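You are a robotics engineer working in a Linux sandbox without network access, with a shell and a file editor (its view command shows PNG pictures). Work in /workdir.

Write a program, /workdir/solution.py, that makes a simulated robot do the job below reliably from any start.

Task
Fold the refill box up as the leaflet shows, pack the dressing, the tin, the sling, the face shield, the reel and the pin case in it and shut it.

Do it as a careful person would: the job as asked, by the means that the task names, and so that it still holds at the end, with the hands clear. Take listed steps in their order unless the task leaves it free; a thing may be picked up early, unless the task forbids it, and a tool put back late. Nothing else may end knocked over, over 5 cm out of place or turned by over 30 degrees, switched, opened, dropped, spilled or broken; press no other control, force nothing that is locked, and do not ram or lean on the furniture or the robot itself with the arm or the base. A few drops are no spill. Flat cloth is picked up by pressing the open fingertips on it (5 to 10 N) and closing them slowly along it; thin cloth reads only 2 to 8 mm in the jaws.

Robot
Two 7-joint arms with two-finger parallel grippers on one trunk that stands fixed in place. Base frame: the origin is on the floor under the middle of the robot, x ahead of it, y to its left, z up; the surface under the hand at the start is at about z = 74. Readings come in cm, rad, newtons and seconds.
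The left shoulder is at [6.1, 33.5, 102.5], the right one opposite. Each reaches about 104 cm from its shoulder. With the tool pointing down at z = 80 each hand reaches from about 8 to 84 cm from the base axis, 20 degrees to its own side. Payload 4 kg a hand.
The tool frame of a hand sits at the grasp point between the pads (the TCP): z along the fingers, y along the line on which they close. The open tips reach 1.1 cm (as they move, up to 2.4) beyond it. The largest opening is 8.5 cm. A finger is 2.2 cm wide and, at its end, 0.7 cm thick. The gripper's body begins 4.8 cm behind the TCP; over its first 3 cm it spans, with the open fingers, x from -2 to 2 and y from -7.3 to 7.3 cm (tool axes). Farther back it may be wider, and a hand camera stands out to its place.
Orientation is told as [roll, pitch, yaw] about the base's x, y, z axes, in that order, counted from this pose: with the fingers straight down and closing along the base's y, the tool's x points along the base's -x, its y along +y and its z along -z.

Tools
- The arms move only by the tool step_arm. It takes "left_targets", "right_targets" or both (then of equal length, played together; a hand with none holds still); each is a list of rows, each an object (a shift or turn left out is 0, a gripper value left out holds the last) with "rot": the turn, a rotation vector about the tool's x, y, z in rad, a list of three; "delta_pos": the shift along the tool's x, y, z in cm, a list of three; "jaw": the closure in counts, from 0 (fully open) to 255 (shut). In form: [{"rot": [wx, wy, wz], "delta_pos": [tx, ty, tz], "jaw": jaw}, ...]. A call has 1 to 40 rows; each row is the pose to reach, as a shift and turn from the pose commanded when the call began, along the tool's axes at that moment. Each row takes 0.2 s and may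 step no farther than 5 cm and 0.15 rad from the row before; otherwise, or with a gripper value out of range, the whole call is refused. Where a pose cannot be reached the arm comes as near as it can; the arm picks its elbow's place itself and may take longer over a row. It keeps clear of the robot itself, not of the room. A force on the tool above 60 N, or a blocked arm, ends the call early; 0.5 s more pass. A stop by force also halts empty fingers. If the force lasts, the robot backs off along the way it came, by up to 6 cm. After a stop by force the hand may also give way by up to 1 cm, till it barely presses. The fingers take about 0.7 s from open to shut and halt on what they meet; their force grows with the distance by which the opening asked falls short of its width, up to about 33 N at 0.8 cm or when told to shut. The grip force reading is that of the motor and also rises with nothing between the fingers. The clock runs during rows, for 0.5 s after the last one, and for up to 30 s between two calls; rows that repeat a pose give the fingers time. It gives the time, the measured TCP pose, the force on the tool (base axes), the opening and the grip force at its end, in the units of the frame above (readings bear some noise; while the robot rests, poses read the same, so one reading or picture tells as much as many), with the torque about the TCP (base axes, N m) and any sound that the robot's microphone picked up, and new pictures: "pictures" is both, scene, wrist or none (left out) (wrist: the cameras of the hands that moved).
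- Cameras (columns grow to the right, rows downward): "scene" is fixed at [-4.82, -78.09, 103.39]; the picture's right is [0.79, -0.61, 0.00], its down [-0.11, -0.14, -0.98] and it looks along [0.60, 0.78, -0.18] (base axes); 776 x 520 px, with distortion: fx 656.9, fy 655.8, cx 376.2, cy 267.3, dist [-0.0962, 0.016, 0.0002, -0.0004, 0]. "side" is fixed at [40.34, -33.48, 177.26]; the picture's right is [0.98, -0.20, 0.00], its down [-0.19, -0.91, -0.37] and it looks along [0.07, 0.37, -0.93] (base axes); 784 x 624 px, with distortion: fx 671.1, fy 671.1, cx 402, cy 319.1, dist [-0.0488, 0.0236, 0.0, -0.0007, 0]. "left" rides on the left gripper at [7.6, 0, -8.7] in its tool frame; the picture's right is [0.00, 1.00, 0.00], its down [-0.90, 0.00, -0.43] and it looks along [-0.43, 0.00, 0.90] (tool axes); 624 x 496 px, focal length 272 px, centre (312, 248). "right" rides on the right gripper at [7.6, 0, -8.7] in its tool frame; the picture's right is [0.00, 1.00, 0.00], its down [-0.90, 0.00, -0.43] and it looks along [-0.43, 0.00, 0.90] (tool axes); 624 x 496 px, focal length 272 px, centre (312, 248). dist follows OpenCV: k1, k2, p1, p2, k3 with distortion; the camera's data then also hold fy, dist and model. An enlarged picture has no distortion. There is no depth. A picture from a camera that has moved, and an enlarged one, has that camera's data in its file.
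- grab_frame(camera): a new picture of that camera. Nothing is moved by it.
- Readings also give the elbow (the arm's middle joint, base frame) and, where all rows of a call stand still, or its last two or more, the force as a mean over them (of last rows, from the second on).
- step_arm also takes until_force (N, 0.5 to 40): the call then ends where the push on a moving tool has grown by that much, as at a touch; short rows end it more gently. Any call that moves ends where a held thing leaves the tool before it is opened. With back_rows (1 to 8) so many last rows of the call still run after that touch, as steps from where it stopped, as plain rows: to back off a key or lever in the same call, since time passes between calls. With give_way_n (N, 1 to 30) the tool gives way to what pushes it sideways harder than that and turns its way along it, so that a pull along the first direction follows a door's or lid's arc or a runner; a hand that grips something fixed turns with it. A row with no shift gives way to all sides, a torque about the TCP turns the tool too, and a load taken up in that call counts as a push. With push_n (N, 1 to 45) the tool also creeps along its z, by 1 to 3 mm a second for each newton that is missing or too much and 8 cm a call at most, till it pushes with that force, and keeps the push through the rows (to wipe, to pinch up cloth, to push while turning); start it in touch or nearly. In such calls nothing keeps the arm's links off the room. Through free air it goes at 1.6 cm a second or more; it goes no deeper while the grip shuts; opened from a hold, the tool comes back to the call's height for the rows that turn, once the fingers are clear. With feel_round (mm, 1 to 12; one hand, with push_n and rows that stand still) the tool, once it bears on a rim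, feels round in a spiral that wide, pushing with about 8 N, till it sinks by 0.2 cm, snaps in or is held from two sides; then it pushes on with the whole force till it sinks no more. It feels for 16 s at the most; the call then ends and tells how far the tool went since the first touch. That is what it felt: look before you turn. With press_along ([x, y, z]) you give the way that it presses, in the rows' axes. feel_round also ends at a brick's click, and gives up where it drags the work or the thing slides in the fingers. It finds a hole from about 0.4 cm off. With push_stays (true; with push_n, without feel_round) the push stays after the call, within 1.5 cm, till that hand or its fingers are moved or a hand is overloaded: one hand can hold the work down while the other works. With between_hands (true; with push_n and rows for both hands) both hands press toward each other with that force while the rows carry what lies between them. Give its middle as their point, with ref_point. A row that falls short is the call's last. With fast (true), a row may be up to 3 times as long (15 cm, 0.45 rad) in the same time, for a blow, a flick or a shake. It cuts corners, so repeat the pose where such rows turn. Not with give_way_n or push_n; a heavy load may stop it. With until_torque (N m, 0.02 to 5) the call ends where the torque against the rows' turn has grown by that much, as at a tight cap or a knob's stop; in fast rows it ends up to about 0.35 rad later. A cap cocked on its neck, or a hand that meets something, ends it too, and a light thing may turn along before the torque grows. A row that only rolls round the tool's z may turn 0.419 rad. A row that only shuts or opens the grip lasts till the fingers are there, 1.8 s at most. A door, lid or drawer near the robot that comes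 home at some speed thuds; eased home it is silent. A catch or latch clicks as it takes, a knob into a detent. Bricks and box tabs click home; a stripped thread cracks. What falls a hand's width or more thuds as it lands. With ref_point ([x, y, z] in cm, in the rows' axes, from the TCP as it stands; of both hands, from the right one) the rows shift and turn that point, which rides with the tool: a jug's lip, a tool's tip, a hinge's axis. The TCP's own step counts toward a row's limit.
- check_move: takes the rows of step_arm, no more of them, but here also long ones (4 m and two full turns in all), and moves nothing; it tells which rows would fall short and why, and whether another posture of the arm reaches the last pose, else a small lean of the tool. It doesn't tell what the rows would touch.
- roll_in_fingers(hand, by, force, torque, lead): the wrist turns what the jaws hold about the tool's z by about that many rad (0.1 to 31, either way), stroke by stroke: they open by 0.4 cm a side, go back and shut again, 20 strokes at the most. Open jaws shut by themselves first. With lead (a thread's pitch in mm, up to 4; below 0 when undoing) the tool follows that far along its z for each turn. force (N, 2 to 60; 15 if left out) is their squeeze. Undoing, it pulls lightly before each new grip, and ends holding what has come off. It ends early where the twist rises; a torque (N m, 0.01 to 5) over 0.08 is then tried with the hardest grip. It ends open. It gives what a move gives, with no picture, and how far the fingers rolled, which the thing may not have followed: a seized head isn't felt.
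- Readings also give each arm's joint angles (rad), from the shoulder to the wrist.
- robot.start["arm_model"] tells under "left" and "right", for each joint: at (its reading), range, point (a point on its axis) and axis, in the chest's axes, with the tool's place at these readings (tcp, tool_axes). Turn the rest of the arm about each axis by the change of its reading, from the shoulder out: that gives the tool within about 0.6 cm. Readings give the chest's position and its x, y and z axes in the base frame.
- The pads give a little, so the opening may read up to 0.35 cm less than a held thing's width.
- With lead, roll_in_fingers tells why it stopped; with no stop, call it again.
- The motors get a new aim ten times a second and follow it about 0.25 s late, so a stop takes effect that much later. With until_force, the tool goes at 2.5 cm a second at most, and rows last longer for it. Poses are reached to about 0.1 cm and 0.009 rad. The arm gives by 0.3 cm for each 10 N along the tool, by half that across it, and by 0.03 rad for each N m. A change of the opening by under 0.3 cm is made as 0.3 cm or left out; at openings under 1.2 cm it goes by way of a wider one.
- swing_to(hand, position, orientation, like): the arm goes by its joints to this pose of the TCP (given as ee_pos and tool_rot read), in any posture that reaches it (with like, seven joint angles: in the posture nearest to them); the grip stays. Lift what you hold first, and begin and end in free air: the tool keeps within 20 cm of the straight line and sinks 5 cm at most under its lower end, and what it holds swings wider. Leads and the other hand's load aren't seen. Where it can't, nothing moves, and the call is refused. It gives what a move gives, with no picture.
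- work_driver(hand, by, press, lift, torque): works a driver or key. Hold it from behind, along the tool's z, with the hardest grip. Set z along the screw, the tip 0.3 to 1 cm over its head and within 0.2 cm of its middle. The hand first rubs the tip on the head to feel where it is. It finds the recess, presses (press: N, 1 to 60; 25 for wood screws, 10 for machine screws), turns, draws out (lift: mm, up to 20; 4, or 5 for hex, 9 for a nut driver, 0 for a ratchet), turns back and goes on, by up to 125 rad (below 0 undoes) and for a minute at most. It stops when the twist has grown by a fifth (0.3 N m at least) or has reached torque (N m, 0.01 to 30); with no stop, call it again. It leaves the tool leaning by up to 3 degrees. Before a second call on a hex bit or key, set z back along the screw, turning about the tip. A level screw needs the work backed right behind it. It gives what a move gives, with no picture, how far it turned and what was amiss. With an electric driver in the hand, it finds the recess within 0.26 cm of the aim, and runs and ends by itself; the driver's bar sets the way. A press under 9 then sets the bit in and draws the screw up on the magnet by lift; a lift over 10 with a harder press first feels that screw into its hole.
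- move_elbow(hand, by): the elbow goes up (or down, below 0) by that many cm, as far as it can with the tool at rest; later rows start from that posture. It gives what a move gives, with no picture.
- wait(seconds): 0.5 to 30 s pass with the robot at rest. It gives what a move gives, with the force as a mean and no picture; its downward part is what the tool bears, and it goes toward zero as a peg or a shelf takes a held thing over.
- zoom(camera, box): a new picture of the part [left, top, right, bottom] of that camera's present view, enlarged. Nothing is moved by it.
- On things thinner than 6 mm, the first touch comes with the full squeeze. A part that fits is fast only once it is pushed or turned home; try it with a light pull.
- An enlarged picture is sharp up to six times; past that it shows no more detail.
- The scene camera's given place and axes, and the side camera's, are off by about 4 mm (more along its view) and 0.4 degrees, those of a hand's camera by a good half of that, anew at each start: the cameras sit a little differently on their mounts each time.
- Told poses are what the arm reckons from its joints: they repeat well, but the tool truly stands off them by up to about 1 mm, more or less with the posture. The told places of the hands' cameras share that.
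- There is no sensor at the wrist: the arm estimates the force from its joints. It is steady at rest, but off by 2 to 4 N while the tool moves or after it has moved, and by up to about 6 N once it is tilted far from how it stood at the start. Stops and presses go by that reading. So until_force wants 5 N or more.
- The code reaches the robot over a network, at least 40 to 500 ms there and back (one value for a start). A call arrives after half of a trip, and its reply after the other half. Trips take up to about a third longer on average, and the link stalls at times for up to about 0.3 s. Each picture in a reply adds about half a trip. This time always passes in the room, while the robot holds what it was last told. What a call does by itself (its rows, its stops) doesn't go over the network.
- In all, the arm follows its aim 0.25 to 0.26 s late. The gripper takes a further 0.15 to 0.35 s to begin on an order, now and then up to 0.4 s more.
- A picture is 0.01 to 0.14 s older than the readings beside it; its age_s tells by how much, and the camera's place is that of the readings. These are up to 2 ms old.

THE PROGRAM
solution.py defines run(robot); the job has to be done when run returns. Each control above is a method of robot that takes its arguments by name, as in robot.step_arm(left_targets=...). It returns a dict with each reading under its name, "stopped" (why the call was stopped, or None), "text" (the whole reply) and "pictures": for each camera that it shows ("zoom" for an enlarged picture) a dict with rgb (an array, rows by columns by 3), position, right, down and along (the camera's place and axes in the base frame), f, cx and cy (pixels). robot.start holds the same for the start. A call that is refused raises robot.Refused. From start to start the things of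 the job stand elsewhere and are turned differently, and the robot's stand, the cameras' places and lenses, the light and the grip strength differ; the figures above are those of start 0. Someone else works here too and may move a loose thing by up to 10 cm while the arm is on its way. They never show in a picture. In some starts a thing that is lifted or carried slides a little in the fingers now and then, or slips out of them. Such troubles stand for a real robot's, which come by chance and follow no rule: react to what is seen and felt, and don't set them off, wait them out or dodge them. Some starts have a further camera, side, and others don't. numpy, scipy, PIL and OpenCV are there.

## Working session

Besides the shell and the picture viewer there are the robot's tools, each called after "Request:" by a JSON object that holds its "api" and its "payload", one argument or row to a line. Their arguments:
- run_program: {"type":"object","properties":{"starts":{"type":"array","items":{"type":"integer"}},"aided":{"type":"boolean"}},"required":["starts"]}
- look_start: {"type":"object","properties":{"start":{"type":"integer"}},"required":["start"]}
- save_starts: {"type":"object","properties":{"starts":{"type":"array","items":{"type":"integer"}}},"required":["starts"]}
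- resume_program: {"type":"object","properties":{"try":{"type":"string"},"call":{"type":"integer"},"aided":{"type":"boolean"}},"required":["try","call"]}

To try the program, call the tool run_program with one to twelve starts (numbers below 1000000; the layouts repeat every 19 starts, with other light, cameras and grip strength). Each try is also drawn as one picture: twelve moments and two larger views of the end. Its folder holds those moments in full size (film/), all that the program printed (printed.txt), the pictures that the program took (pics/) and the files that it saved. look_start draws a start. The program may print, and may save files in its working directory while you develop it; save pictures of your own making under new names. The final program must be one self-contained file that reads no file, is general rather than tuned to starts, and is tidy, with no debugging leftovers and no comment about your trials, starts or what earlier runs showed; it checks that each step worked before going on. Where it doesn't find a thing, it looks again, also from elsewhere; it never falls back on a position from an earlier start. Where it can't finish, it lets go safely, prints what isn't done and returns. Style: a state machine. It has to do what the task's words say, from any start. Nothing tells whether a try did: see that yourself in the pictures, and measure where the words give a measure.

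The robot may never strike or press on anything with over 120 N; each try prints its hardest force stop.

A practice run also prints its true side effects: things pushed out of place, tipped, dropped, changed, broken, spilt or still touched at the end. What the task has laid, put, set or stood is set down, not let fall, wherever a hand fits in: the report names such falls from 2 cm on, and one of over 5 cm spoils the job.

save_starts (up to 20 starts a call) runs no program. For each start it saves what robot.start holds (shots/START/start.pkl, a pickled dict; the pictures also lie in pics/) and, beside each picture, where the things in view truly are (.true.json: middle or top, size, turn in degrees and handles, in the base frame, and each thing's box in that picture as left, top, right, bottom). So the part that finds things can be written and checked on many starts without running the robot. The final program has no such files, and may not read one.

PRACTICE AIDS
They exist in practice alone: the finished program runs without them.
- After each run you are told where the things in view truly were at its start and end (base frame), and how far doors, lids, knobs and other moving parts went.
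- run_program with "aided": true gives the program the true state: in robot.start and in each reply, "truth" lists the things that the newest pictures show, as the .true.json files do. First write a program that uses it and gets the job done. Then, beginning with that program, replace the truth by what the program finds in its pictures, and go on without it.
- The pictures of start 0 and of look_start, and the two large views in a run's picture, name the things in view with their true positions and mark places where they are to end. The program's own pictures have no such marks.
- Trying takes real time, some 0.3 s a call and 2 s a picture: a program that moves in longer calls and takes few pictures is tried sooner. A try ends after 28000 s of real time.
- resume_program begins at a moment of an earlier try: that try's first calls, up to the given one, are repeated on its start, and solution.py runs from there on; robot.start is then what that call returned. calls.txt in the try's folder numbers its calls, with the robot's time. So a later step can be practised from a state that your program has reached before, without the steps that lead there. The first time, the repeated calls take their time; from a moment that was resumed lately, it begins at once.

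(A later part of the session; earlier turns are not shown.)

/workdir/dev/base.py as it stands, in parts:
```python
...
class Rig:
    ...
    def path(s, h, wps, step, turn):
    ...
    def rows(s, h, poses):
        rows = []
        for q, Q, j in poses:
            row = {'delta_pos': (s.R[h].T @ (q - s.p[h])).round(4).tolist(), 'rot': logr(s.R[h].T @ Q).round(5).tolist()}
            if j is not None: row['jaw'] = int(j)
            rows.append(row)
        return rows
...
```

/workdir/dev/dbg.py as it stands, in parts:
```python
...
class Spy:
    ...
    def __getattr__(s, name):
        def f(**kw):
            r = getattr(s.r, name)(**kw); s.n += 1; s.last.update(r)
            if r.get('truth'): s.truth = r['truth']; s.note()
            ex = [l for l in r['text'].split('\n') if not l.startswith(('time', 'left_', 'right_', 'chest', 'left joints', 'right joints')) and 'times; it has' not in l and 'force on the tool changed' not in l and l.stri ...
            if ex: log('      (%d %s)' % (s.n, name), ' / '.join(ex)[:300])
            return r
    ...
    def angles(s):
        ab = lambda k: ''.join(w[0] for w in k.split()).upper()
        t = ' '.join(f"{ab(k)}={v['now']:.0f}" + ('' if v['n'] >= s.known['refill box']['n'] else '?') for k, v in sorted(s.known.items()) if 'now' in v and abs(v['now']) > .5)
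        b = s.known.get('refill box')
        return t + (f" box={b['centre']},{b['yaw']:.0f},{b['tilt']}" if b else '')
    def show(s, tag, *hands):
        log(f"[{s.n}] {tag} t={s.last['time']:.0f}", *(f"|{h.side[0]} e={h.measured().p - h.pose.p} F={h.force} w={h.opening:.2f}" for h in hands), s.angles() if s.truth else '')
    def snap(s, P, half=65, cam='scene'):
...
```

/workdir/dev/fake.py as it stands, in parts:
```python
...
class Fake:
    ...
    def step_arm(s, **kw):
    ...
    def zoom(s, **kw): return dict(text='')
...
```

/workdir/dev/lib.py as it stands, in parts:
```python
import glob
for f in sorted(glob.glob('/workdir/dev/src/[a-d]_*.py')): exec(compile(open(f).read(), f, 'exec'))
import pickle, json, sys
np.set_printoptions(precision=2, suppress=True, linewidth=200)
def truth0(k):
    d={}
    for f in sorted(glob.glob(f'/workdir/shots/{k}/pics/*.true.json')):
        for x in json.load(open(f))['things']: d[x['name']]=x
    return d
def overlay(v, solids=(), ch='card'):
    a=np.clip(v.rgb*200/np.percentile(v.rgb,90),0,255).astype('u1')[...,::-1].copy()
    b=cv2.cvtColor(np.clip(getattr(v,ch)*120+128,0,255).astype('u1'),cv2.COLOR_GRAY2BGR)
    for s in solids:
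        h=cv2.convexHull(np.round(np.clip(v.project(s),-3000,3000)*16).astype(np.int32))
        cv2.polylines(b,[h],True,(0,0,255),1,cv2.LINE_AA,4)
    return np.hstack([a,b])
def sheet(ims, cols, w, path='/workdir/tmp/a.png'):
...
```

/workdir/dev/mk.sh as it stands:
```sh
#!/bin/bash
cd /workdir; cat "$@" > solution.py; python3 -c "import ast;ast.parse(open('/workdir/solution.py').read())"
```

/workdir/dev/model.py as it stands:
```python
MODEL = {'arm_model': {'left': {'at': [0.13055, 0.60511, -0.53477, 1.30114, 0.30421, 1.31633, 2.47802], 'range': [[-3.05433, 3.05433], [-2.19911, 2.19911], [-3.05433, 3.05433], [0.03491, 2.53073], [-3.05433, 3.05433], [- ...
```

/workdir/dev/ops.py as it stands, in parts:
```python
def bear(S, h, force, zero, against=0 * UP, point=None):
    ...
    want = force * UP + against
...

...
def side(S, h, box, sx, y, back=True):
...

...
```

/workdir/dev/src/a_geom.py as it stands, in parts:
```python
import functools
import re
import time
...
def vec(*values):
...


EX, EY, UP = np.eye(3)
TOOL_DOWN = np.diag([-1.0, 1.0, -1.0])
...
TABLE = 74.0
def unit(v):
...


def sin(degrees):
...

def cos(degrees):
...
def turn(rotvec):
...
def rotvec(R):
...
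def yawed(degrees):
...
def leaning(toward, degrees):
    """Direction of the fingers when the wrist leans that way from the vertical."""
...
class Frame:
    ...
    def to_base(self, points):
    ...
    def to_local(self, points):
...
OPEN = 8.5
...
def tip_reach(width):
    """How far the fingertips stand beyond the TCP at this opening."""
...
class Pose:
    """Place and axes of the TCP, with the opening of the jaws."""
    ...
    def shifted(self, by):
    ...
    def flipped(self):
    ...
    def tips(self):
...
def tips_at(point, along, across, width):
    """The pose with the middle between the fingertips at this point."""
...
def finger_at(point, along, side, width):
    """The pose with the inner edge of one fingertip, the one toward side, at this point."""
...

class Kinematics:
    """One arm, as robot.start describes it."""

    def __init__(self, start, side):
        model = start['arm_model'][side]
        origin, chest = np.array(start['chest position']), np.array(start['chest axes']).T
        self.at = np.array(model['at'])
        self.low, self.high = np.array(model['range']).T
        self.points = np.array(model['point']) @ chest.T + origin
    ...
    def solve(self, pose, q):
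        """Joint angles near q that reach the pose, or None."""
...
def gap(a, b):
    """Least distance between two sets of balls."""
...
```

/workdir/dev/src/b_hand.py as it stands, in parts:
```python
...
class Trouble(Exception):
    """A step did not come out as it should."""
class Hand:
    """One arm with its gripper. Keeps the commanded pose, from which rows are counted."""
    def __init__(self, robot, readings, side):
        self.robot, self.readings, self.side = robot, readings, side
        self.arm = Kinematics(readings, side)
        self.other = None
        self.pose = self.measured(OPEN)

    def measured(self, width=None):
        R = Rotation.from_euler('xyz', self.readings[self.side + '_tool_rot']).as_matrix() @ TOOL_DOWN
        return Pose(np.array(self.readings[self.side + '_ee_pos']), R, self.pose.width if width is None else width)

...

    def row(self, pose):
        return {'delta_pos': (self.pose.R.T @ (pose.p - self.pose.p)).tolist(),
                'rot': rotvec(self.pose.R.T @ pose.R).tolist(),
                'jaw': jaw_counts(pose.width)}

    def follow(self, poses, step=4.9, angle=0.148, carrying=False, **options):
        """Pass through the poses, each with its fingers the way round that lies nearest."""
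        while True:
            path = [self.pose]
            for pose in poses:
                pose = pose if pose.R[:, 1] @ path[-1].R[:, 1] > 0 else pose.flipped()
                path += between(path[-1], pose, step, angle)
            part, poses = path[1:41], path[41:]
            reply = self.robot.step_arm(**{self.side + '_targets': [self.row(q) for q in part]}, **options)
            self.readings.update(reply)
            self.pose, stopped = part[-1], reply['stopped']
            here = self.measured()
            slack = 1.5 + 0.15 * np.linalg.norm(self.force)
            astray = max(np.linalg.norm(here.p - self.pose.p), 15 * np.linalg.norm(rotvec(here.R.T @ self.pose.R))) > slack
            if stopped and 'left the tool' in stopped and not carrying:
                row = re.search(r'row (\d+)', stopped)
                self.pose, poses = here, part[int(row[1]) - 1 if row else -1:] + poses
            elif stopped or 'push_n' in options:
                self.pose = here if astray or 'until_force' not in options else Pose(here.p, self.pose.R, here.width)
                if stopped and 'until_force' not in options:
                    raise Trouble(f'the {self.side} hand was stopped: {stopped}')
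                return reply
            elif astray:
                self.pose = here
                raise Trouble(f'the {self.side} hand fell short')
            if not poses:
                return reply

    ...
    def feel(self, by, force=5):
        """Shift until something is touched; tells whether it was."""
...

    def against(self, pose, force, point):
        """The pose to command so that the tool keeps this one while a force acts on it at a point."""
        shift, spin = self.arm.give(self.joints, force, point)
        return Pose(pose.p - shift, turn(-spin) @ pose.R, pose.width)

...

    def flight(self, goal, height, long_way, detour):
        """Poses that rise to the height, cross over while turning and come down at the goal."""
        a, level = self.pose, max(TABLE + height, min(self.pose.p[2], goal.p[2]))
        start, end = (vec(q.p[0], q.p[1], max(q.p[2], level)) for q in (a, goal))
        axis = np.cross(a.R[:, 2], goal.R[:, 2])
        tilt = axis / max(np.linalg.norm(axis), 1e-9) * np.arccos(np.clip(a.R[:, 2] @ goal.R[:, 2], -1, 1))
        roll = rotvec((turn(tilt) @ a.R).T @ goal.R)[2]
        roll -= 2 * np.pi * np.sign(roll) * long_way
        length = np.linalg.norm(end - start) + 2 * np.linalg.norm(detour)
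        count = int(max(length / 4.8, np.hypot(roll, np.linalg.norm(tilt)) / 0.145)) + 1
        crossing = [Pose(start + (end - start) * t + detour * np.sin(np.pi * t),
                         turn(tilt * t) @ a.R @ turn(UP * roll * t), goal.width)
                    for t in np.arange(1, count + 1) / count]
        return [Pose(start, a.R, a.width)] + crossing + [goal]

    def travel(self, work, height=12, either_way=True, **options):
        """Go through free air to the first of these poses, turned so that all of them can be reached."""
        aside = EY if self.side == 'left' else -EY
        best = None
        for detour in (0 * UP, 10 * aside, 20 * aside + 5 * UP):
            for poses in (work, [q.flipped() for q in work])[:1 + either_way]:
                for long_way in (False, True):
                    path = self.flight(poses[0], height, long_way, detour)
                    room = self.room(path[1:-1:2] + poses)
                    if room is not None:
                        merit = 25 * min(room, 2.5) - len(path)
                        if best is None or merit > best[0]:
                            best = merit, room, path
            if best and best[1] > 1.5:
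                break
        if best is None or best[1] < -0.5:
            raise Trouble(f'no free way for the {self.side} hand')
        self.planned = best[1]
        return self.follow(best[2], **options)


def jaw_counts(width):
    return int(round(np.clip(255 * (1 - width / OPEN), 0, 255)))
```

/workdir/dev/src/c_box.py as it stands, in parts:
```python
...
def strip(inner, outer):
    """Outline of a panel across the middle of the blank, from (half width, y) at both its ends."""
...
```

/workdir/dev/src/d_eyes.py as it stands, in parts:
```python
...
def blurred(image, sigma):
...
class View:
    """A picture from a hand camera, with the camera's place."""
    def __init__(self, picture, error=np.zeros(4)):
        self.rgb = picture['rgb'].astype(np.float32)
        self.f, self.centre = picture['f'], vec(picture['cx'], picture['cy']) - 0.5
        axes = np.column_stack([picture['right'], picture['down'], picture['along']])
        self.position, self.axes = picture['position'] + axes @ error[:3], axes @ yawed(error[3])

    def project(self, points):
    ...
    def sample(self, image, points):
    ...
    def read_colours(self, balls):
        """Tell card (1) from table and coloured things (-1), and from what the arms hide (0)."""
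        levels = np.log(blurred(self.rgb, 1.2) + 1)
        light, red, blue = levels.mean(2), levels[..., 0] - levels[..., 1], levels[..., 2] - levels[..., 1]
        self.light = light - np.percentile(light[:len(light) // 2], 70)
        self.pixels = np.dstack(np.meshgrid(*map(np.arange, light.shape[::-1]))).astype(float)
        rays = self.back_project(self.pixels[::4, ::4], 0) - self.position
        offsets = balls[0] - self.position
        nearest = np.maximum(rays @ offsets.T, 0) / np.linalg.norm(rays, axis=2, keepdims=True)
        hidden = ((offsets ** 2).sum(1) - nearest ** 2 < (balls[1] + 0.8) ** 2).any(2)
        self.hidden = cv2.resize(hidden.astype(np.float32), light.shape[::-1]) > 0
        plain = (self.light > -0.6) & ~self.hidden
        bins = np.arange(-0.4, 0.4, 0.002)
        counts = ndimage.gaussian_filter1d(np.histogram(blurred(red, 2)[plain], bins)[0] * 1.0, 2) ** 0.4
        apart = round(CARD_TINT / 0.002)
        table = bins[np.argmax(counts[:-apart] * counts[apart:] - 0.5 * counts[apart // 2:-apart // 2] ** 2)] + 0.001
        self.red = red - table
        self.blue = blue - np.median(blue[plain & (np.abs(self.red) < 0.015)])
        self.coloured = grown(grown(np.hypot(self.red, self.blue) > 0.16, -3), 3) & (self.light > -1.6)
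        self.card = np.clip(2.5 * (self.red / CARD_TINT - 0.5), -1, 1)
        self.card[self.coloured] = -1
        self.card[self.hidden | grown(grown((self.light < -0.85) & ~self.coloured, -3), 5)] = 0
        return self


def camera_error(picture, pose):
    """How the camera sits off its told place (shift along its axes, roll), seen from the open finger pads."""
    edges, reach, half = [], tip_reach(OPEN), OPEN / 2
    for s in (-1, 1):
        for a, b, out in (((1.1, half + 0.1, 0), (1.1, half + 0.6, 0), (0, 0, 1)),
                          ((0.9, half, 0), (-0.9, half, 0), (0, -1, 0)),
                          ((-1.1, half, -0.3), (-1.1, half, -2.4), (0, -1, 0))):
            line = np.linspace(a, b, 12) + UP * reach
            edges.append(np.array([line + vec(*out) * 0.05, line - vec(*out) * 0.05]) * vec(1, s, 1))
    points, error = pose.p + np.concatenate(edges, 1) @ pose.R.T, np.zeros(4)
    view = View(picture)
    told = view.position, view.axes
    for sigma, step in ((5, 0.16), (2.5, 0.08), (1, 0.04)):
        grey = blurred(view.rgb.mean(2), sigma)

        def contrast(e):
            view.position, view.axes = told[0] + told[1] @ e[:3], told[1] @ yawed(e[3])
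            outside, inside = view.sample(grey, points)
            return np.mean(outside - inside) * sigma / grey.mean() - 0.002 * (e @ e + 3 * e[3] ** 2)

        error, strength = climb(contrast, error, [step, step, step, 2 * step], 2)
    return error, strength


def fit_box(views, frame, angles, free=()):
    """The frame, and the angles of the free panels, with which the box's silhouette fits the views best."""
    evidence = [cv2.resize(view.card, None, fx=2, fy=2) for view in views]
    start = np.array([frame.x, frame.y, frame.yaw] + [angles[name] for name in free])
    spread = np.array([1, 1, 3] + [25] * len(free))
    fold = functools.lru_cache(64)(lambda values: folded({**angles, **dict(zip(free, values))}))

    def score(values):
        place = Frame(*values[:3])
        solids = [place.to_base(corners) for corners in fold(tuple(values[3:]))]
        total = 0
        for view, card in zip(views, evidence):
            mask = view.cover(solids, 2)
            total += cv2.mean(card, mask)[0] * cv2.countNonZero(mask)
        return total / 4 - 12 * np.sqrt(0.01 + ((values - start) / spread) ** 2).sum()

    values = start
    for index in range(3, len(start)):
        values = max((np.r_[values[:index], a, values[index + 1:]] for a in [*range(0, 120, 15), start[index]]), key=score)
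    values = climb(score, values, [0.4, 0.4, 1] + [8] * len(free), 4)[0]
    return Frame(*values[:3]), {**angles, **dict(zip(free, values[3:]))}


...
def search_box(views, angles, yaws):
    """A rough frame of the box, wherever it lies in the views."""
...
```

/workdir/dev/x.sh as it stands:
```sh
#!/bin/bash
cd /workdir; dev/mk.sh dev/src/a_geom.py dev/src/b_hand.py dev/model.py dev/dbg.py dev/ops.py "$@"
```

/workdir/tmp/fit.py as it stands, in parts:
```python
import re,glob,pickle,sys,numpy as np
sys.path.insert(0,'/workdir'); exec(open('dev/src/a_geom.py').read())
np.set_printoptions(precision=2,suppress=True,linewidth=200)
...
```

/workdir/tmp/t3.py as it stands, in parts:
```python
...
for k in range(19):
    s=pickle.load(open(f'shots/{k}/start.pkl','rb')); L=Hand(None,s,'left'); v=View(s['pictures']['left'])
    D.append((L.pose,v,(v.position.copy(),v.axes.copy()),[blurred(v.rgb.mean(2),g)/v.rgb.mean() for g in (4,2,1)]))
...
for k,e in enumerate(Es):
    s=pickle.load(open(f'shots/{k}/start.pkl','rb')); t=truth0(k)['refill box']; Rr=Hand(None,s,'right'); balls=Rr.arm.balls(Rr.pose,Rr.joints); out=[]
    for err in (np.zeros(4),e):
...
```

```bash
cd /workdir && python3 - <<'EOF'
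p='dev/src/d_eyes.py'; s=open(p).read()
a=s.index("def camera_error"); b=s.index("def fit_box")
s=s[:a]+'''def camera_error(picture, pose):
    """How the camera sits off its told place (shift along its axes, roll), seen from the outline of the open pads."""
    edges, half = [], OPEN / 2
    for s in (-1, 1):
        for a, b, out in (((0.87, half + 0.15, 0), (0.87, half + 0.55, 0), UP),
                          ((0.6, half, 0), (-0.85, half, 0), -EY),
                          ((-1.06, half, -0.4), (-1.06, half, -3), -EY)):
            line = np.linspace(a, b, 12) + UP * tip_reach(OPEN)
            edges.append(np.array([line + out * 0.05, line - out * 0.05]) * vec(1, s, 1))
    points, error = pose.p + np.concatenate(edges, 1) @ pose.R.T, np.zeros(4)
    for sigma in (4, 2, 1):
        grey = blurred(picture['rgb'].mean(2), sigma)

        def misfit(e):
            outside, inside = View(picture, e).sample(grey, points)
            return 0.004 * (e @ e) - np.mean((outside - inside) / (outside + inside + 20)) * sigma

        simplex = error + np.vstack([np.zeros(4), 0.1 * np.eye(4)])
        error = optimize.minimize(misfit, error, method='Nelder-Mead', options={'initial_simplex': simplex, 'xatol': 2e-3}).x
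    return error, -misfit(error)


'''+s[b:]
s=s.replace("self.rgb = picture['rgb'].astype(np.float32)","self.rgb = picture['rgb']").replace("blurred(self.rgb, 1.2)","blurred(self.rgb.astype(np.float32), 1.2)")
open(p,'w').write(s)
EOF
sed -i 's/^sheet/#sheet/' tmp/t1.py; python3 tmp/t1.py
```

```text
0 [-0.18 -0.2   0.35  0.16] 0.30 [-0.15 -0.49 -0.18  2.8 ] 0.28 [0.05 0.13 0.31] [-0.05  0.    0.06] 0.99 972 0.5 0.1
1 [-0.24 -0.05 -0.06  0.08] 0.32 [-0.78 -0.01 -1.09 -1.88] 0.32 [ 0.1   0.2  -0.25] [ 0.05  0.   -0.38] 1.00 858 0.5 0.1
2 [-0.21 -0.04 -0.12  0.03] 0.28 [ 0.09 -0.    0.5  -0.01] 0.36 [0.13 0.23 0.25] [0.03 0.05 0.19] 1.00 1096 0.5 0.1
3 [-0.24 -0.01 -0.12  0.21] 0.32 [-0.02 -0.08  0.16  0.05] 0.35 [ 0.15 -0.07  0.56] [ 0.18 -0.2   0.38] 0.99 811 0.5 0.1
4 [-0.19 -0.17  0.11  0.  ] 0.29 [ 0.43  0.55  1.29 -0.37] 0.23 [ 0.03  0.2  -0.38] [-0.05  0.   -0.19] 0.98 1106 0.5 0.1
5 [-0.05 -0.19  0.23 -0.31] 0.34 [ 0.18 -0.35 -0.25  2.66] 0.28 [0.2  0.25 0.12] [0.13 0.03 0.38] 1.00 1100 0.5 0.1
6 [-0.05  0.13 -0.21  0.01] 0.31 [0.17 0.08 0.4  0.14] 0.29 [-0.05 -0.5   0.25] [ 0.1  -0.37  0.19] 1.00 794 0.5 0.1
7 [ 0.13 -0.16  0.16 -0.05] 0.35 [-0.04  0.01 -0.05 -0.39] 0.29 [ 0.   -0.1   0.12] [-0.1   0.03  0.25] 0.98 1131 0.5 0.1
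8 [-0.04  0.15  0.54  0.28] 0.34 [-0.2   0.12  0.13  0.06] 0.39 [-0.3  -0.07  0.12] [-0.05 -0.15 -0.12] 1.00 911 0.5 0.1
9 [-0.02 -0.2   0.18  0.19] 0.33 [-0.8  -0.53 -2.27  1.44] 0.16 [ 0.13 -0.3  -0.25] [-0.05 -0.3  -0.56] 1.00 955 0.5 0.1
10 [-0.12 -0.23  0.54  0.07] 0.36 [-0.09  0.05  0.38  0.23] 0.32 [0.18 0.15 0.12] [ 0.1  -0.12  0.12] 1.00 1050 0.5 0.1
11 [-0.21 -0.1  -0.54  0.03] 0.26 [-0.04  0.05  0.36  0.1 ] 0.32 [0.1 0.1 0. ] [ 0.   -0.05  0.19] 1.00 881 0.5 0.1
12 [0.08 0.01 0.24 0.03] 0.34 [-0.7  -0.26 -1.47 -1.29] 0.30 [ 0.05 -0.22 -0.25] [ 0.18 -0.2  -0.25] 1.00 1190 0.5 0.1
13 [ 0.06 -0.06  0.06 -0.03] 0.30 [0.07 0.27 0.39 0.57] 0.20 [-0.1  -0.2   0.25] [-0.12 -0.2   0.38] 0.98 944 0.5 0.1
14 [-0.01 -0.19  0.62 -0.04] 0.32 [-0.37 -0.31 -1.81 -0.3 ] 0.21 [0.1  0.25 1.  ] [-0.2  -0.05  0.12] 1.00 901 0.5 0.1
15 [0.09 0.04 0.08 0.08] 0.30 [-0.08 -0.06 -0.15  1.46] 0.30 [-0.15 -0.17 -0.12] [-0.03 -0.1   0.  ] 0.98 966 0.5 0.1
16 [-0.16 -0.08  0.17  0.49] 0.27 [-0.07  0.07  0.14 -0.13] 0.41 [ 0.13 -0.07  0.31] [ 0.   -0.05 -0.12] 0.99 869 0.5 0.1
17 [ 0.02  0.02  0.08 -0.04] 0.40 [ 0.09 -0.06 -0.12  0.  ] 0.38 [ 0.05 -0.17 -0.75] [ 0.1  -0.15 -0.69] 0.98 849 0.5 0.1
18 [-0.04 -0.36  0.62 -0.02] 0.34 [ 0.12  0.12  0.44 -0.01] 0.35 [-0.05  0.    0.12] [-0.05 -0.15  0.  ] 1.00 1078 0.5 0.1
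[-0.07 -0.09  0.15  0.06 -0.12 -0.04 -0.17  0.27  0.04 -0.02  0.08  0.01 -0.11 -0.  ]
[0.12 0.13 0.29 0.16 0.32 0.25 0.86 1.12 0.12 0.21 0.37 0.1  0.11 0.3 ]
```

```bash
cd /workdir && python3 - <<'EOF'
p='dev/src/d_eyes.py'; s=open(p).read()
s=s.replace("return 0.004 * (e @ e) - np.mean((outside - inside) / (outside + inside + 20)) * sigma","return 0.004 * (e @ e) - np.mean(outside - inside) * sigma / level")
s=s.replace("        grey = blurred(picture['rgb'].mean(2), sigma)\n","        grey = blurred(picture['rgb'].mean(2), sigma)\n        level = grey.mean()\n")
s=s.replace("    return error, -misfit(error)\n","    return error\n")
open(p,'w').write(s)

p='dev/src/b_hand.py'; s=open(p).read()
s=s.replace("""        self.other = None
        self.pose = self.measured(OPEN)
""","""        self.other = None
        self.pose = self.measured(OPEN)
        self.walls = [(EY, 66)]     # planes to keep off: (normal, offset)
        self.bearing = None         # the pose and the force reading with which a lasting push began
        self.heard = ''
""")
s=s.replace("""            self.readings.update(reply)
            self.pose, stopped""","""            self.readings.update(reply)
            self.heard += ' '.join(re.findall(r'heard: (.*)', reply['text']))
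            self.pose, stopped""")
a=s.index("    def against("); b=s.index("    def flight(")
s=s[:a]+'''    def bear(self, force):
        """Press straight down on what the fingers touch, and keep pressing."""
        self.bearing = self.pose, self.force
        way = -unit(self.arm.give(self.joints, UP, self.pose.tips())[0] * vec(0.38, 0.38, 1))
        self.follow([self.pose] * 6, push_n=float(-force * way[2]), push_stays=True,
                    press_along=(self.pose.R.T @ way).tolist())

    def release(self, up=3):
        """End a lasting push without sliding: the arm's give is taken back before the fingers rise."""
        if self.bearing:
            (rest, unloaded), self.bearing = self.bearing, None
            here = self.measured()
            give = self.arm.give(self.joints, self.force - unloaded + 5 * UP, rest.tips())[0]
            self.pose, relaxed = Pose(here.p - give, rest.R, here.width), Pose(here.p, rest.R, here.width)
            with contextlib.suppress(Trouble):
                self.follow([relaxed, relaxed.shifted(up * UP)])
            self.pose = self.measured()

    def balls(self):
        return self.arm.balls(self.measured(), self.joints)

    def room(self, poses):
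        """Least distance from the other arm, and from the walls, along the poses; None where they are out of reach."""
        other, q, from_arm, from_walls = self.other.balls(), self.joints, np.inf, np.inf
        for pose in poses:
            q = self.arm.solve(pose, q)
            if q is None:
                return None
            centres, radii = self.arm.balls(pose, q)
            from_arm = min(from_arm, gap((centres, radii), other))
            from_walls = min(from_walls, *((offset - centres @ normal - radii).min() for normal, offset in self.walls))
        return from_arm, from_walls

'''+s[b:]
a=s.index("                    if room is not None:"); b=s.index("def jaw_counts")
s=s[:a]+'''                    if room and room[0] > -0.5:
                        merit = 25 * min(room[0], 2.5) + 15 * min(room[1], 1) - len(path)
                        if best is None or merit > best[0]:
                            best = merit, room[0], path
            if best and best[1] > 1.5:
                break
        if best is None:
            raise Trouble(f'no free way for the {self.side} hand')
        return self.follow(best[2], **options)


def move_together(paths):
    """Move one or both hands through paths of equal length whose poses lie close enough for single rows."""
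    robot = next(iter(paths)).robot
    for first in range(0, len(next(iter(paths.values()))), 40):
        parts = {hand: [hand.alike(pose) for pose in path[first:first + 40]] for hand, path in paths.items()}
        reply = robot.step_arm(**{hand.side + '_targets': [hand.row(q) for q in part] for hand, part in parts.items()})
        for hand, part in parts.items():
            hand.readings.update(reply)
            hand.pose = hand.measured() if reply['stopped'] else part[-1]
        if reply['stopped']:
            raise Trouble(f'the hands were stopped: {reply["stopped"]}')


'''+s[b:]
s=s.replace('''    def row(self, pose):''','''    def alike(self, pose):
        return pose if pose.R[:, 1] @ self.pose.R[:, 1] > 0 else pose.flipped()

    def row(self, pose):''')
open(p,'w').write(s)
p='dev/src/a_geom.py'; s=open(p).read()
s=s.replace("import functools\n","import contextlib\nimport functools\nimport itertools\n")
s=s.replace('''class Kinematics:''','''def blend(a, b, count):
    """That many poses from a to b, along which the opening changes evenly too."""
    b = b if b.R[:, 1] @ a.R[:, 1] > 0 else b.flipped()
    spin = rotvec(a.R.T @ b.R)
    return [Pose(a.p + (b.p - a.p) * t, a.R @ turn(spin * t), a.width + (b.width - a.width) * t)
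            for t in np.arange(1, count + 1) / count]


class Kinematics:''')
open(p,'w').write(s)
EOF
cat > tmp/t4.py <<'EOF'
exec(open('/workdir/dev/lib.py').read())
ims=[]
for k in (0,3,10,15):
    im=cv2.imread(f'shots/{k}/pics/000_scene.png'); ims.append(cv2.convertScaleAbs(im,alpha=210/np.percentile(im,95)))
sheet(ims,2,776)
EOF
python3 tmp/t4.py
```

```text
(no output)
```

View /workdir/tmp/a.png

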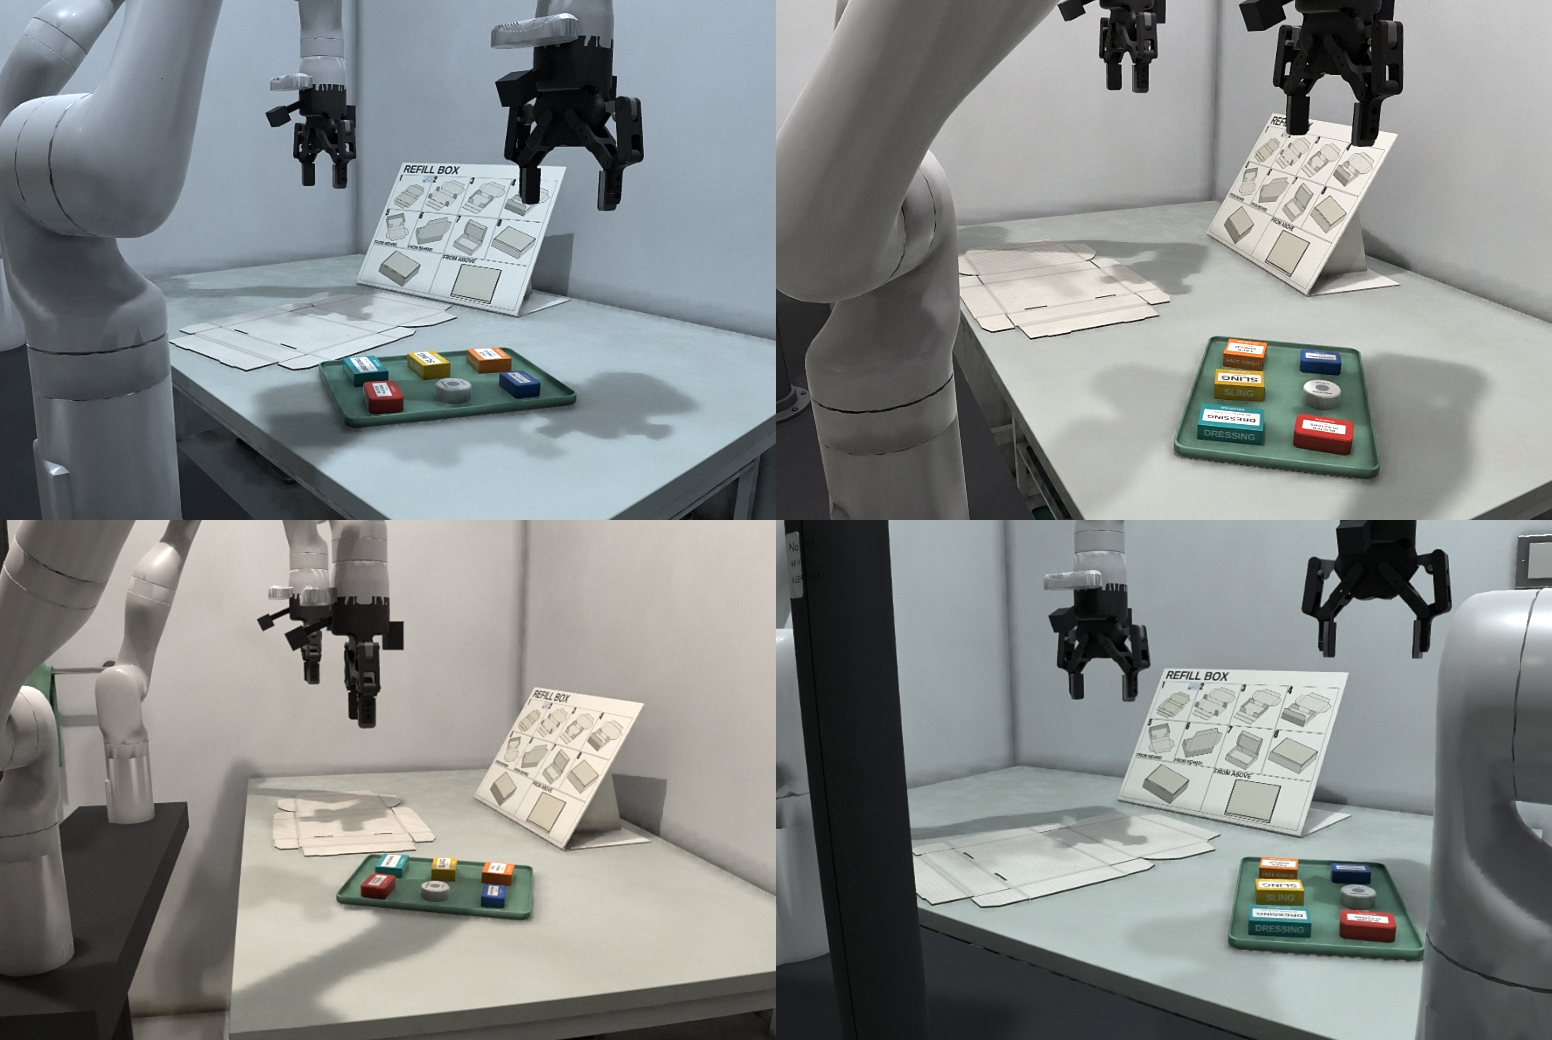

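```bash
cd /workdir && cat > dev/src/e_job.py <<'EOF'


# ---------------------------------------------------------------- the job

ROLL_X = -2.0        # where along the front wall it is creased and rolled
HOLDS = {            # fingertips in the box frame, the way the wrist leans, the lean, the opening
    'floor by right': ((-1.5, -1.5), (-0.6, -0.8), 30, 6),
    'floor by left': ((3, 4.5), (0.4, 1), 30, 5),
    'near floor by right': ((-6, -1), (-1, -0.3), 20, 5),
    'lid by right': ((0, 15), (0, -1), 34, 5)}


class Job:
    """The state machine: each state does one step, checks it and names the next state."""

    def __init__(self, robot):
        self.robot = robot
        readings = dict(robot.start)
        self.left, self.right = Hand(robot, readings, 'left'), Hand(robot, readings, 'right')
        self.left.other, self.right.other = self.right, self.left
        self.camera_errors = {'left': [], 'right': []}
        self.angles = dict.fromkeys(PANELS, 0)
        self.box = self.table = self.held = None

    # ------------------------------------------------------------ looking

    def picture(self, hand):
        time.sleep(0.2)
        picture = self.robot.grab_frame(camera=hand.side)['pictures'][hand.side]
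        errors = self.camera_errors[hand.side]
        view = View(picture, np.median(errors or [np.zeros(4)], axis=0)).read_colours(hand.other.balls())
        if len(errors) < 7 and hand.opening > OPEN - 0.1 and view.plain_behind(hand.measured()):
            errors.append(camera_error(picture, hand.measured()))
            view.place(np.median(errors, axis=0))
        return view

    def look(self, hand, *free):
        """Bring the box's frame, and the angles of the named panels, up to date from where the hand is."""
        self.locate([self.picture(hand)], free)
        if self.held and np.linalg.norm(self.box.to_base(self.held[2]) - self.held[1].measured().tips()) > 2.5:
            raise Trouble('the box is not under the holding hand')

    def locate(self, views, free=()):
        for yaws in (None, range(-30, 31, 3), range(-180, 180, 5)):
            if self.box or yaws and len(yaws) > 30:
                rough = search_box(views, self.angles, np.add(yaws, self.box.yaw if self.box else 0)) if yaws else self.box
                frame, angles = fit_box(views, rough, self.angles, free)
                share, rim = agreement(views, frame, angles)
                if share > 0.88 and rim > 200:
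                    self.box, self.angles = frame, angles
                    return
        raise Trouble('the box is not to be seen as it should be')

    def expect(self, hand, name, low, high=120):
        """Look whether a panel has stayed folded by an angle in this range."""
        self.look(hand, name)
        if not low <= self.angles[name] <= high:
            raise Trouble(f'the {name} stands at {self.angles[name]:.0f} degrees')

    # ------------------------------------------------------------ holding

    def park(self, hand):
        s = 1 if hand is self.left else -1
        place = vec(44, self.box.y + s * 26 if self.box else s * 32, TABLE + 23)
        hand.travel([Pose(place, TOOL_DOWN, OPEN)], height=18)

    def let_go(self):
        if self.held:
            self.held[1].release()
            self.held = None

    def hold(self, name):
        """Have one hand press the box down on the table, unless it does so already."""
        if self.held and self.held[0] == name:
            return
        hand = self.left if name.endswith('left') else self.right
        self.let_go()
        self.park(hand.other)
        point, toward, lean, width = HOLDS[name]
        point, toward = vec(*point, CARD + 1.1 * sin(lean)), vec(*toward, 0)
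        pose, = self.box.place([tips_at(point + 1.2 * UP, leaning(toward, lean), np.cross(UP, toward), width)])
        hand.travel([pose if pose.R[2, 0] > 0 else pose.flipped()], either_way=False)
        self.press(hand, name, point, 34)

    def press(self, hand, name, point, force):
        if not hand.feel(-3 * UP, 6) or abs(self.box.to_local(hand.measured().tips())[2] - point[2]) > 0.7:
            raise Trouble(f'the {hand.side} hand does not find the box under it')
        self.held = name, hand, point
        hand.bear(force)

    # ------------------------------------------------------------ folding one panel

    def finger(self, hinge, out, x, z, width=OPEN):
        """The pose with the outer fingertip's inner edge x out from a hinge and z above the table."""
        return self.box.place([finger_at(hinge + out * x + UP * z, leaning(out, 4), out, width)])[0]

    def lift(self, hand, hinge, out, length, preload, angle, then=(), clear=0.8):
        """Lift a flat panel by its edge: a fingertip on the table presses the edge toward the hinge and rises.

        Returns the finger's pose as a function of its place, corrected by what the touches told."""
        at = functools.partial(self.finger, hinge, out)
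        hand.travel([at(length + clear, 12), at(length + clear, 1.2), *(at(*place) for place in then)])
        self.look(hand)
        hand.follow([at(length + clear, 1.2), at(length + 0.8, 1.2)])
        above, outward = hand.pose.p, self.box.axes @ out
        if not hand.feel(-2.2 * UP):
            raise Trouble('no table is felt beside the panel')
        floor = 1.22 + (hand.pose.p - above)[2]
        if abs(floor) > 0.6:
            raise Trouble('something lies in the way beside the panel')
        for more in (0, 3, 5):
            x = length - 0.085 * (preload + more)
            for _ in range(4):
                hand.follow([at(x, floor)] * 2)
                missing = preload + more - hand.force @ outward
                if missing < 1.5:
                    break
                x -= min(0.7, 0.12 * missing)
            edge = 0.8 + (hand.measured().p - above) @ outward
            if missing > 5 or abs(edge) > 1:
                raise Trouble('the edge of the panel is not felt where it was seen')
            hand.follow([at(x - length + length * cos(a), floor + length * sin(a) - a / 200)
                         for a in np.linspace(0, angle, int(angle / 11) + 2)[1:]])
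            if angle > 60 or hand.force @ outward > 0.3 * preload:
                return lambda x, z, width=OPEN: at(x + edge, z + floor, width)
            hand.follow([at(length + 1, length), at(length + 1, floor + 0.1)])
        raise Trouble('the fingertip slips off the edge of the panel')

    def raise_panel(self, hand, hinge, out, length, preload, angle, then, width=OPEN):
        """Lift a panel, get behind it, push it up to an angle and go on through the places that follow."""
        at = self.lift(hand, hinge, out, length, preload, 40, then[-1:])
        back = [at(length * cos(40) + 1, length * sin(40)), at(length + 0.5, 1.2), at(length + 0.4, 0.1)]
        up = [at(length * cos(a) - 0.7, max(0.1, length * sin(a) - 1), np.interp(a, [50, 90], [OPEN, width]))
              for a in np.arange(15, angle + 1, 11)]
        hand.follow(back)
        hand.follow(up + [at(*place) for place in then])
        return at

    def crease(self, hand, name, hinge, out, length, preload, dwell):
        """Fold a panel right over, so that it springs back to stand about upright."""
        def arc(a, radius=min(length - 0.9, 4)):
            return radius * cos(a), radius * sin(a) + 0.25, 5

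        over = [arc(a) for a in np.linspace(112, 176, 6)] + [arc(176)] * dwell
        at = self.raise_panel(hand, hinge, out, length, preload, 92, over, width=5)
        hand.follow([at(*arc(a)) for a in (140, 105, 70)] + [at(*arc(70, 7)), at(2, 14)])
        self.angles[name] = 90
        self.expect(hand, name, 68)

    # ------------------------------------------------------------ the states

    def survey(self):
        """Find the blank, and the room that the table leaves for it."""
        self.park(self.right)
        views = []
        for x, y, z in ((56, 20, 104), (34, 20, 108), (42, 36, 108), (46, 4, 108)):
            self.left.travel([Pose(vec(x, y, z), TOOL_DOWN, OPEN)], height=24, either_way=False)
            views.append(self.picture(self.left))
            with contextlib.suppress(Trouble):
                if len(views) > 1:
                    self.locate(views)
                    break
        else:
            raise Trouble('the box is not found')
        self.table = Table(views, self.box)
        for hand in (self.left, self.right):
            hand.walls.append((vec(1, 0, -0.35), self.table.leaflet - 0.35 * TABLE))
        return 'place'
EOF
cat > dev/dbg2.py <<'EOF'


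# ---- development only
import pickle, base64, traceback
np.set_printoptions(precision=2, suppress=True, linewidth=200)
_log = open('log.txt', 'w')
def log(*a): print(*a, file=_log, flush=True)
TRUE_NAME = lambda n: n.replace('near', 'left').replace('far', 'right').replace('flap', 'lid flap').replace('wing', 'lid wing')
class Spy:
    def __init__(s, robot, n=0):
        s.r = robot; s.start = robot.start; s.Refused = robot.Refused; s.n = n; s.truth = robot.start.get('truth'); s.last = dict(robot.start); s.known = {}; s.note(); s.cams = {}
        if 'arm_model' not in s.start: s.start = {**s.start, **MODEL}
    def note(s):
        for x in s.truth or []: s.known[x['name'].replace('refill box ', '')] = dict(x, n=s.n)
    def __getattr__(s, name):
        def f(**kw):
            r = getattr(s.r, name)(**kw); s.n += 1; s.last.update(r); s.reply = r
            if r.get('truth'): s.truth = r['truth']; s.note()
            ex = [l for l in r['text'].split('\n') if not l.startswith(('time', 'left_', 'right_', 'chest', 'left joints', 'right joints')) and 'times; it has' not in l and 'force on the tool changed' not in l and l.strip() and name not in ('zoom', 'grab_frame')]
            if ex: log('      (%d %s)' % (s.n, name), ' / '.join(ex)[:200])
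            return r
        return f
    def angles(s):
        if 'refill box' not in s.known: return ''
        ab = lambda k: ''.join(w[0] for w in k.split()).upper(); b = s.known['refill box']
        t = ' '.join(f"{ab(k)}={v['now']:.0f}" for k, v in sorted(s.known.items()) if 'now' in v and abs(v['now']) > .5 and v['n'] >= b['n'])
        return t + f" box={b['centre'][0]},{b['centre'][1]},{b['yaw']:.0f}" + (f",z{b['centre'][2]},t{b['tilt']}" if b['tilt'] else '')
    def show(s, tag, *hands):
        log(f"[{s.n}] {tag} t={s.last['time']:.0f}", *(f"|{h.side[0]} e={h.measured().p - h.pose.p} F={h.force} w={h.opening:.2f}" for h in hands), s.angles())
    def snap(s, P, half=65, cam='scene'):
        if cam not in s.cams: s.cams[cam] = (s.r.start.get('pictures') or {}).get(cam) or s.grab_frame(camera=cam)['pictures'][cam]
        c = s.cams[cam]; d = P - np.array(c['position']); z = d @ c['along']; u = c['f'] * (d @ c['right']) / z + c['cx']; v = c['f'] * (d @ c['down']) / z + c['cy']
        H, Wd = c['rgb'].shape[:2]; hv = half * H / Wd; u = np.clip(u, half, Wd - half); v = np.clip(v, hv, H - hv)
        s.zoom(camera=cam, box=[int(u - half), int(v - hv), int(u + half), int(v + hv)])
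VERBOSE = True
_follow = Hand.follow
def follow(self, poses, *a, **k):
    try: return _follow(self, poses, *a, **k)
    finally:
        if VERBOSE: self.robot.show('  ' + '/'.join(f.name for f in traceback.extract_stack()[-3:-1]), self)
Hand.follow = follow
_agree = agreement
def agreement(*a):
    r = _agree(*a); Debug.agreed = r
    if r[0] < .88 or r[1] < 200: log('     weak fit %.2f %d' % r, vec(a[1].x, a[1].y, a[1].yaw))
    return r
def plain(x):
    if isinstance(x, Hand): return ('#hand', x.side)
    if isinstance(x, (Frame, Pose, Table)): return ('#' + type(x).__name__, plain(x.__dict__))
    if isinstance(x, dict): return {k: plain(v) for k, v in x.items()}
    if isinstance(x, (list, tuple)): return type(x)(plain(v) for v in x)
    return x
def unplain(x, job):
    if isinstance(x, tuple) and x and isinstance(x[0], str) and x[0].startswith('#'):
        if x[0] == '#hand': return getattr(job, x[1])
        o = object.__new__(globals()[x[0][1:]]); o.__dict__.update(unplain(x[1], job)); return o
    if isinstance(x, dict): return {k: unplain(v, job) for k, v in x.items()}
    if isinstance(x, (list, tuple)): return type(x)(unplain(v, job) for v in x)
    return x
class Debug(Job):
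    def picture(self, hand):
        v = super().picture(hand); S = self.robot; p = dict(S.reply['pictures'][hand.side]); p['rgb'] = cv2.imencode('.png', p['rgb'])[1]
        pickle.dump(dict(picture=p, side=hand.side, error=np.median(self.camera_errors[hand.side] or [np.zeros(4)], axis=0), balls=hand.other.balls(), pose=plain(hand.measured()), opening=hand.opening,
                         box=self.box and (self.box.x, self.box.y, self.box.yaw), angles=dict(self.angles), known=S.known, by=[f.name for f in traceback.extract_stack()[-4:-1]]), open('v%03d.pkl' % S.n, 'wb'))
        return v
    def locate(self, views, free=()):
        super().locate(views, free); S = self.robot; t = S.known.get('refill box'); b = self.box
        log(f'[{S.n}] LOOK', vec(b.x, b.y, b.yaw), 'err', vec(b.x - t['centre'][0], b.y - t['centre'][1], b.yaw - t['yaw']) if t else '', '%.2f %d' % self.agreed,
            *(f"{n}={self.angles[n]:.0f}({S.known.get(TRUE_NAME(n), {}).get('now', np.nan):.0f})" for n in free))
    def save(self, state):
        skip = ('robot', 'left', 'right', 'readings', 'arm', 'other', 'kin')
        d = {k: plain({a: b for a, b in o.__dict__.items() if a not in skip}) for k, o in (('job', self), ('left', self.left), ('right', self.right))}
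        pickle.dump(dict(d, state=state, n=self.robot.n, known=self.robot.known), open('s%03d.pkl' % self.robot.n, 'wb'))
        self.robot.show('STATE ' + state)
    def load(self, blob):
        d = pickle.loads(base64.b64decode(blob))
        for k, o in (('job', self), ('left', self.left), ('right', self.right)): o.__dict__.update(unplain(d[k], self))
        self.robot.n = d['n']; self.robot.known = {**d['known'], **self.robot.known}
        return d['state']
EOF
cat >> dev/src/d_eyes.py <<'EOF'


class Table:
    def __init__(self, views, box):
        self.leaflet = 72
EOF
python3 - <<'EOF'
p='/workdir/dev/src/d_eyes.py'; s=open(p).read()
s=s.replace("""        axes = np.column_stack([picture['right'], picture['down'], picture['along']])
        self.position, self.axes = picture['position'] + axes @ error[:3], axes @ yawed(error[3])
""","""        self.told = picture['position'], np.column_stack([picture['right'], picture['down'], picture['along']])
        self.place(error)

    def place(self, error):
        position, axes = self.told
        self.position, self.axes = position + axes @ error[:3], axes @ yawed(error[3])
""")
s=s.replace("""        return self


def camera_error""","""        return self

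    def plain_behind(self, pose):
        \"\"\"Whether only light things without colour lie behind the open pads.\"\"\"
        around = [(x, s * y, z) for s in (-1, 1) for x, y, z in ((1.5, 4.6, 1.8), (1.5, 3.7, 1.6), (0, 3.6, 1.1), (-1.3, 3.7, 1.1),
                                                                (-1.5, 3.7, 0), (-1.5, 3.8, -1.2))]
        points = pose.p + np.array(around) @ pose.R.T
        return not self.sample(np.float32(self.coloured | (self.light < -0.7)), points).any()


def camera_error""")
open(p,'w').write(s)
EOF
cat > dev/y.sh <<'EOF'
#!/bin/bash
cd /workdir; dev/mk.sh dev/src/[a-e]_*.py dev/model.py dev/dbg2.py "$@"
EOF
chmod +x dev/y.sh
cat > dev/f1.py <<'EOF'
def run(robot):
    j = Debug(Spy(robot)); j.survey(); log(j.camera_errors)
EOF
dev/y.sh dev/f1.py
```

```text
(no output)
```

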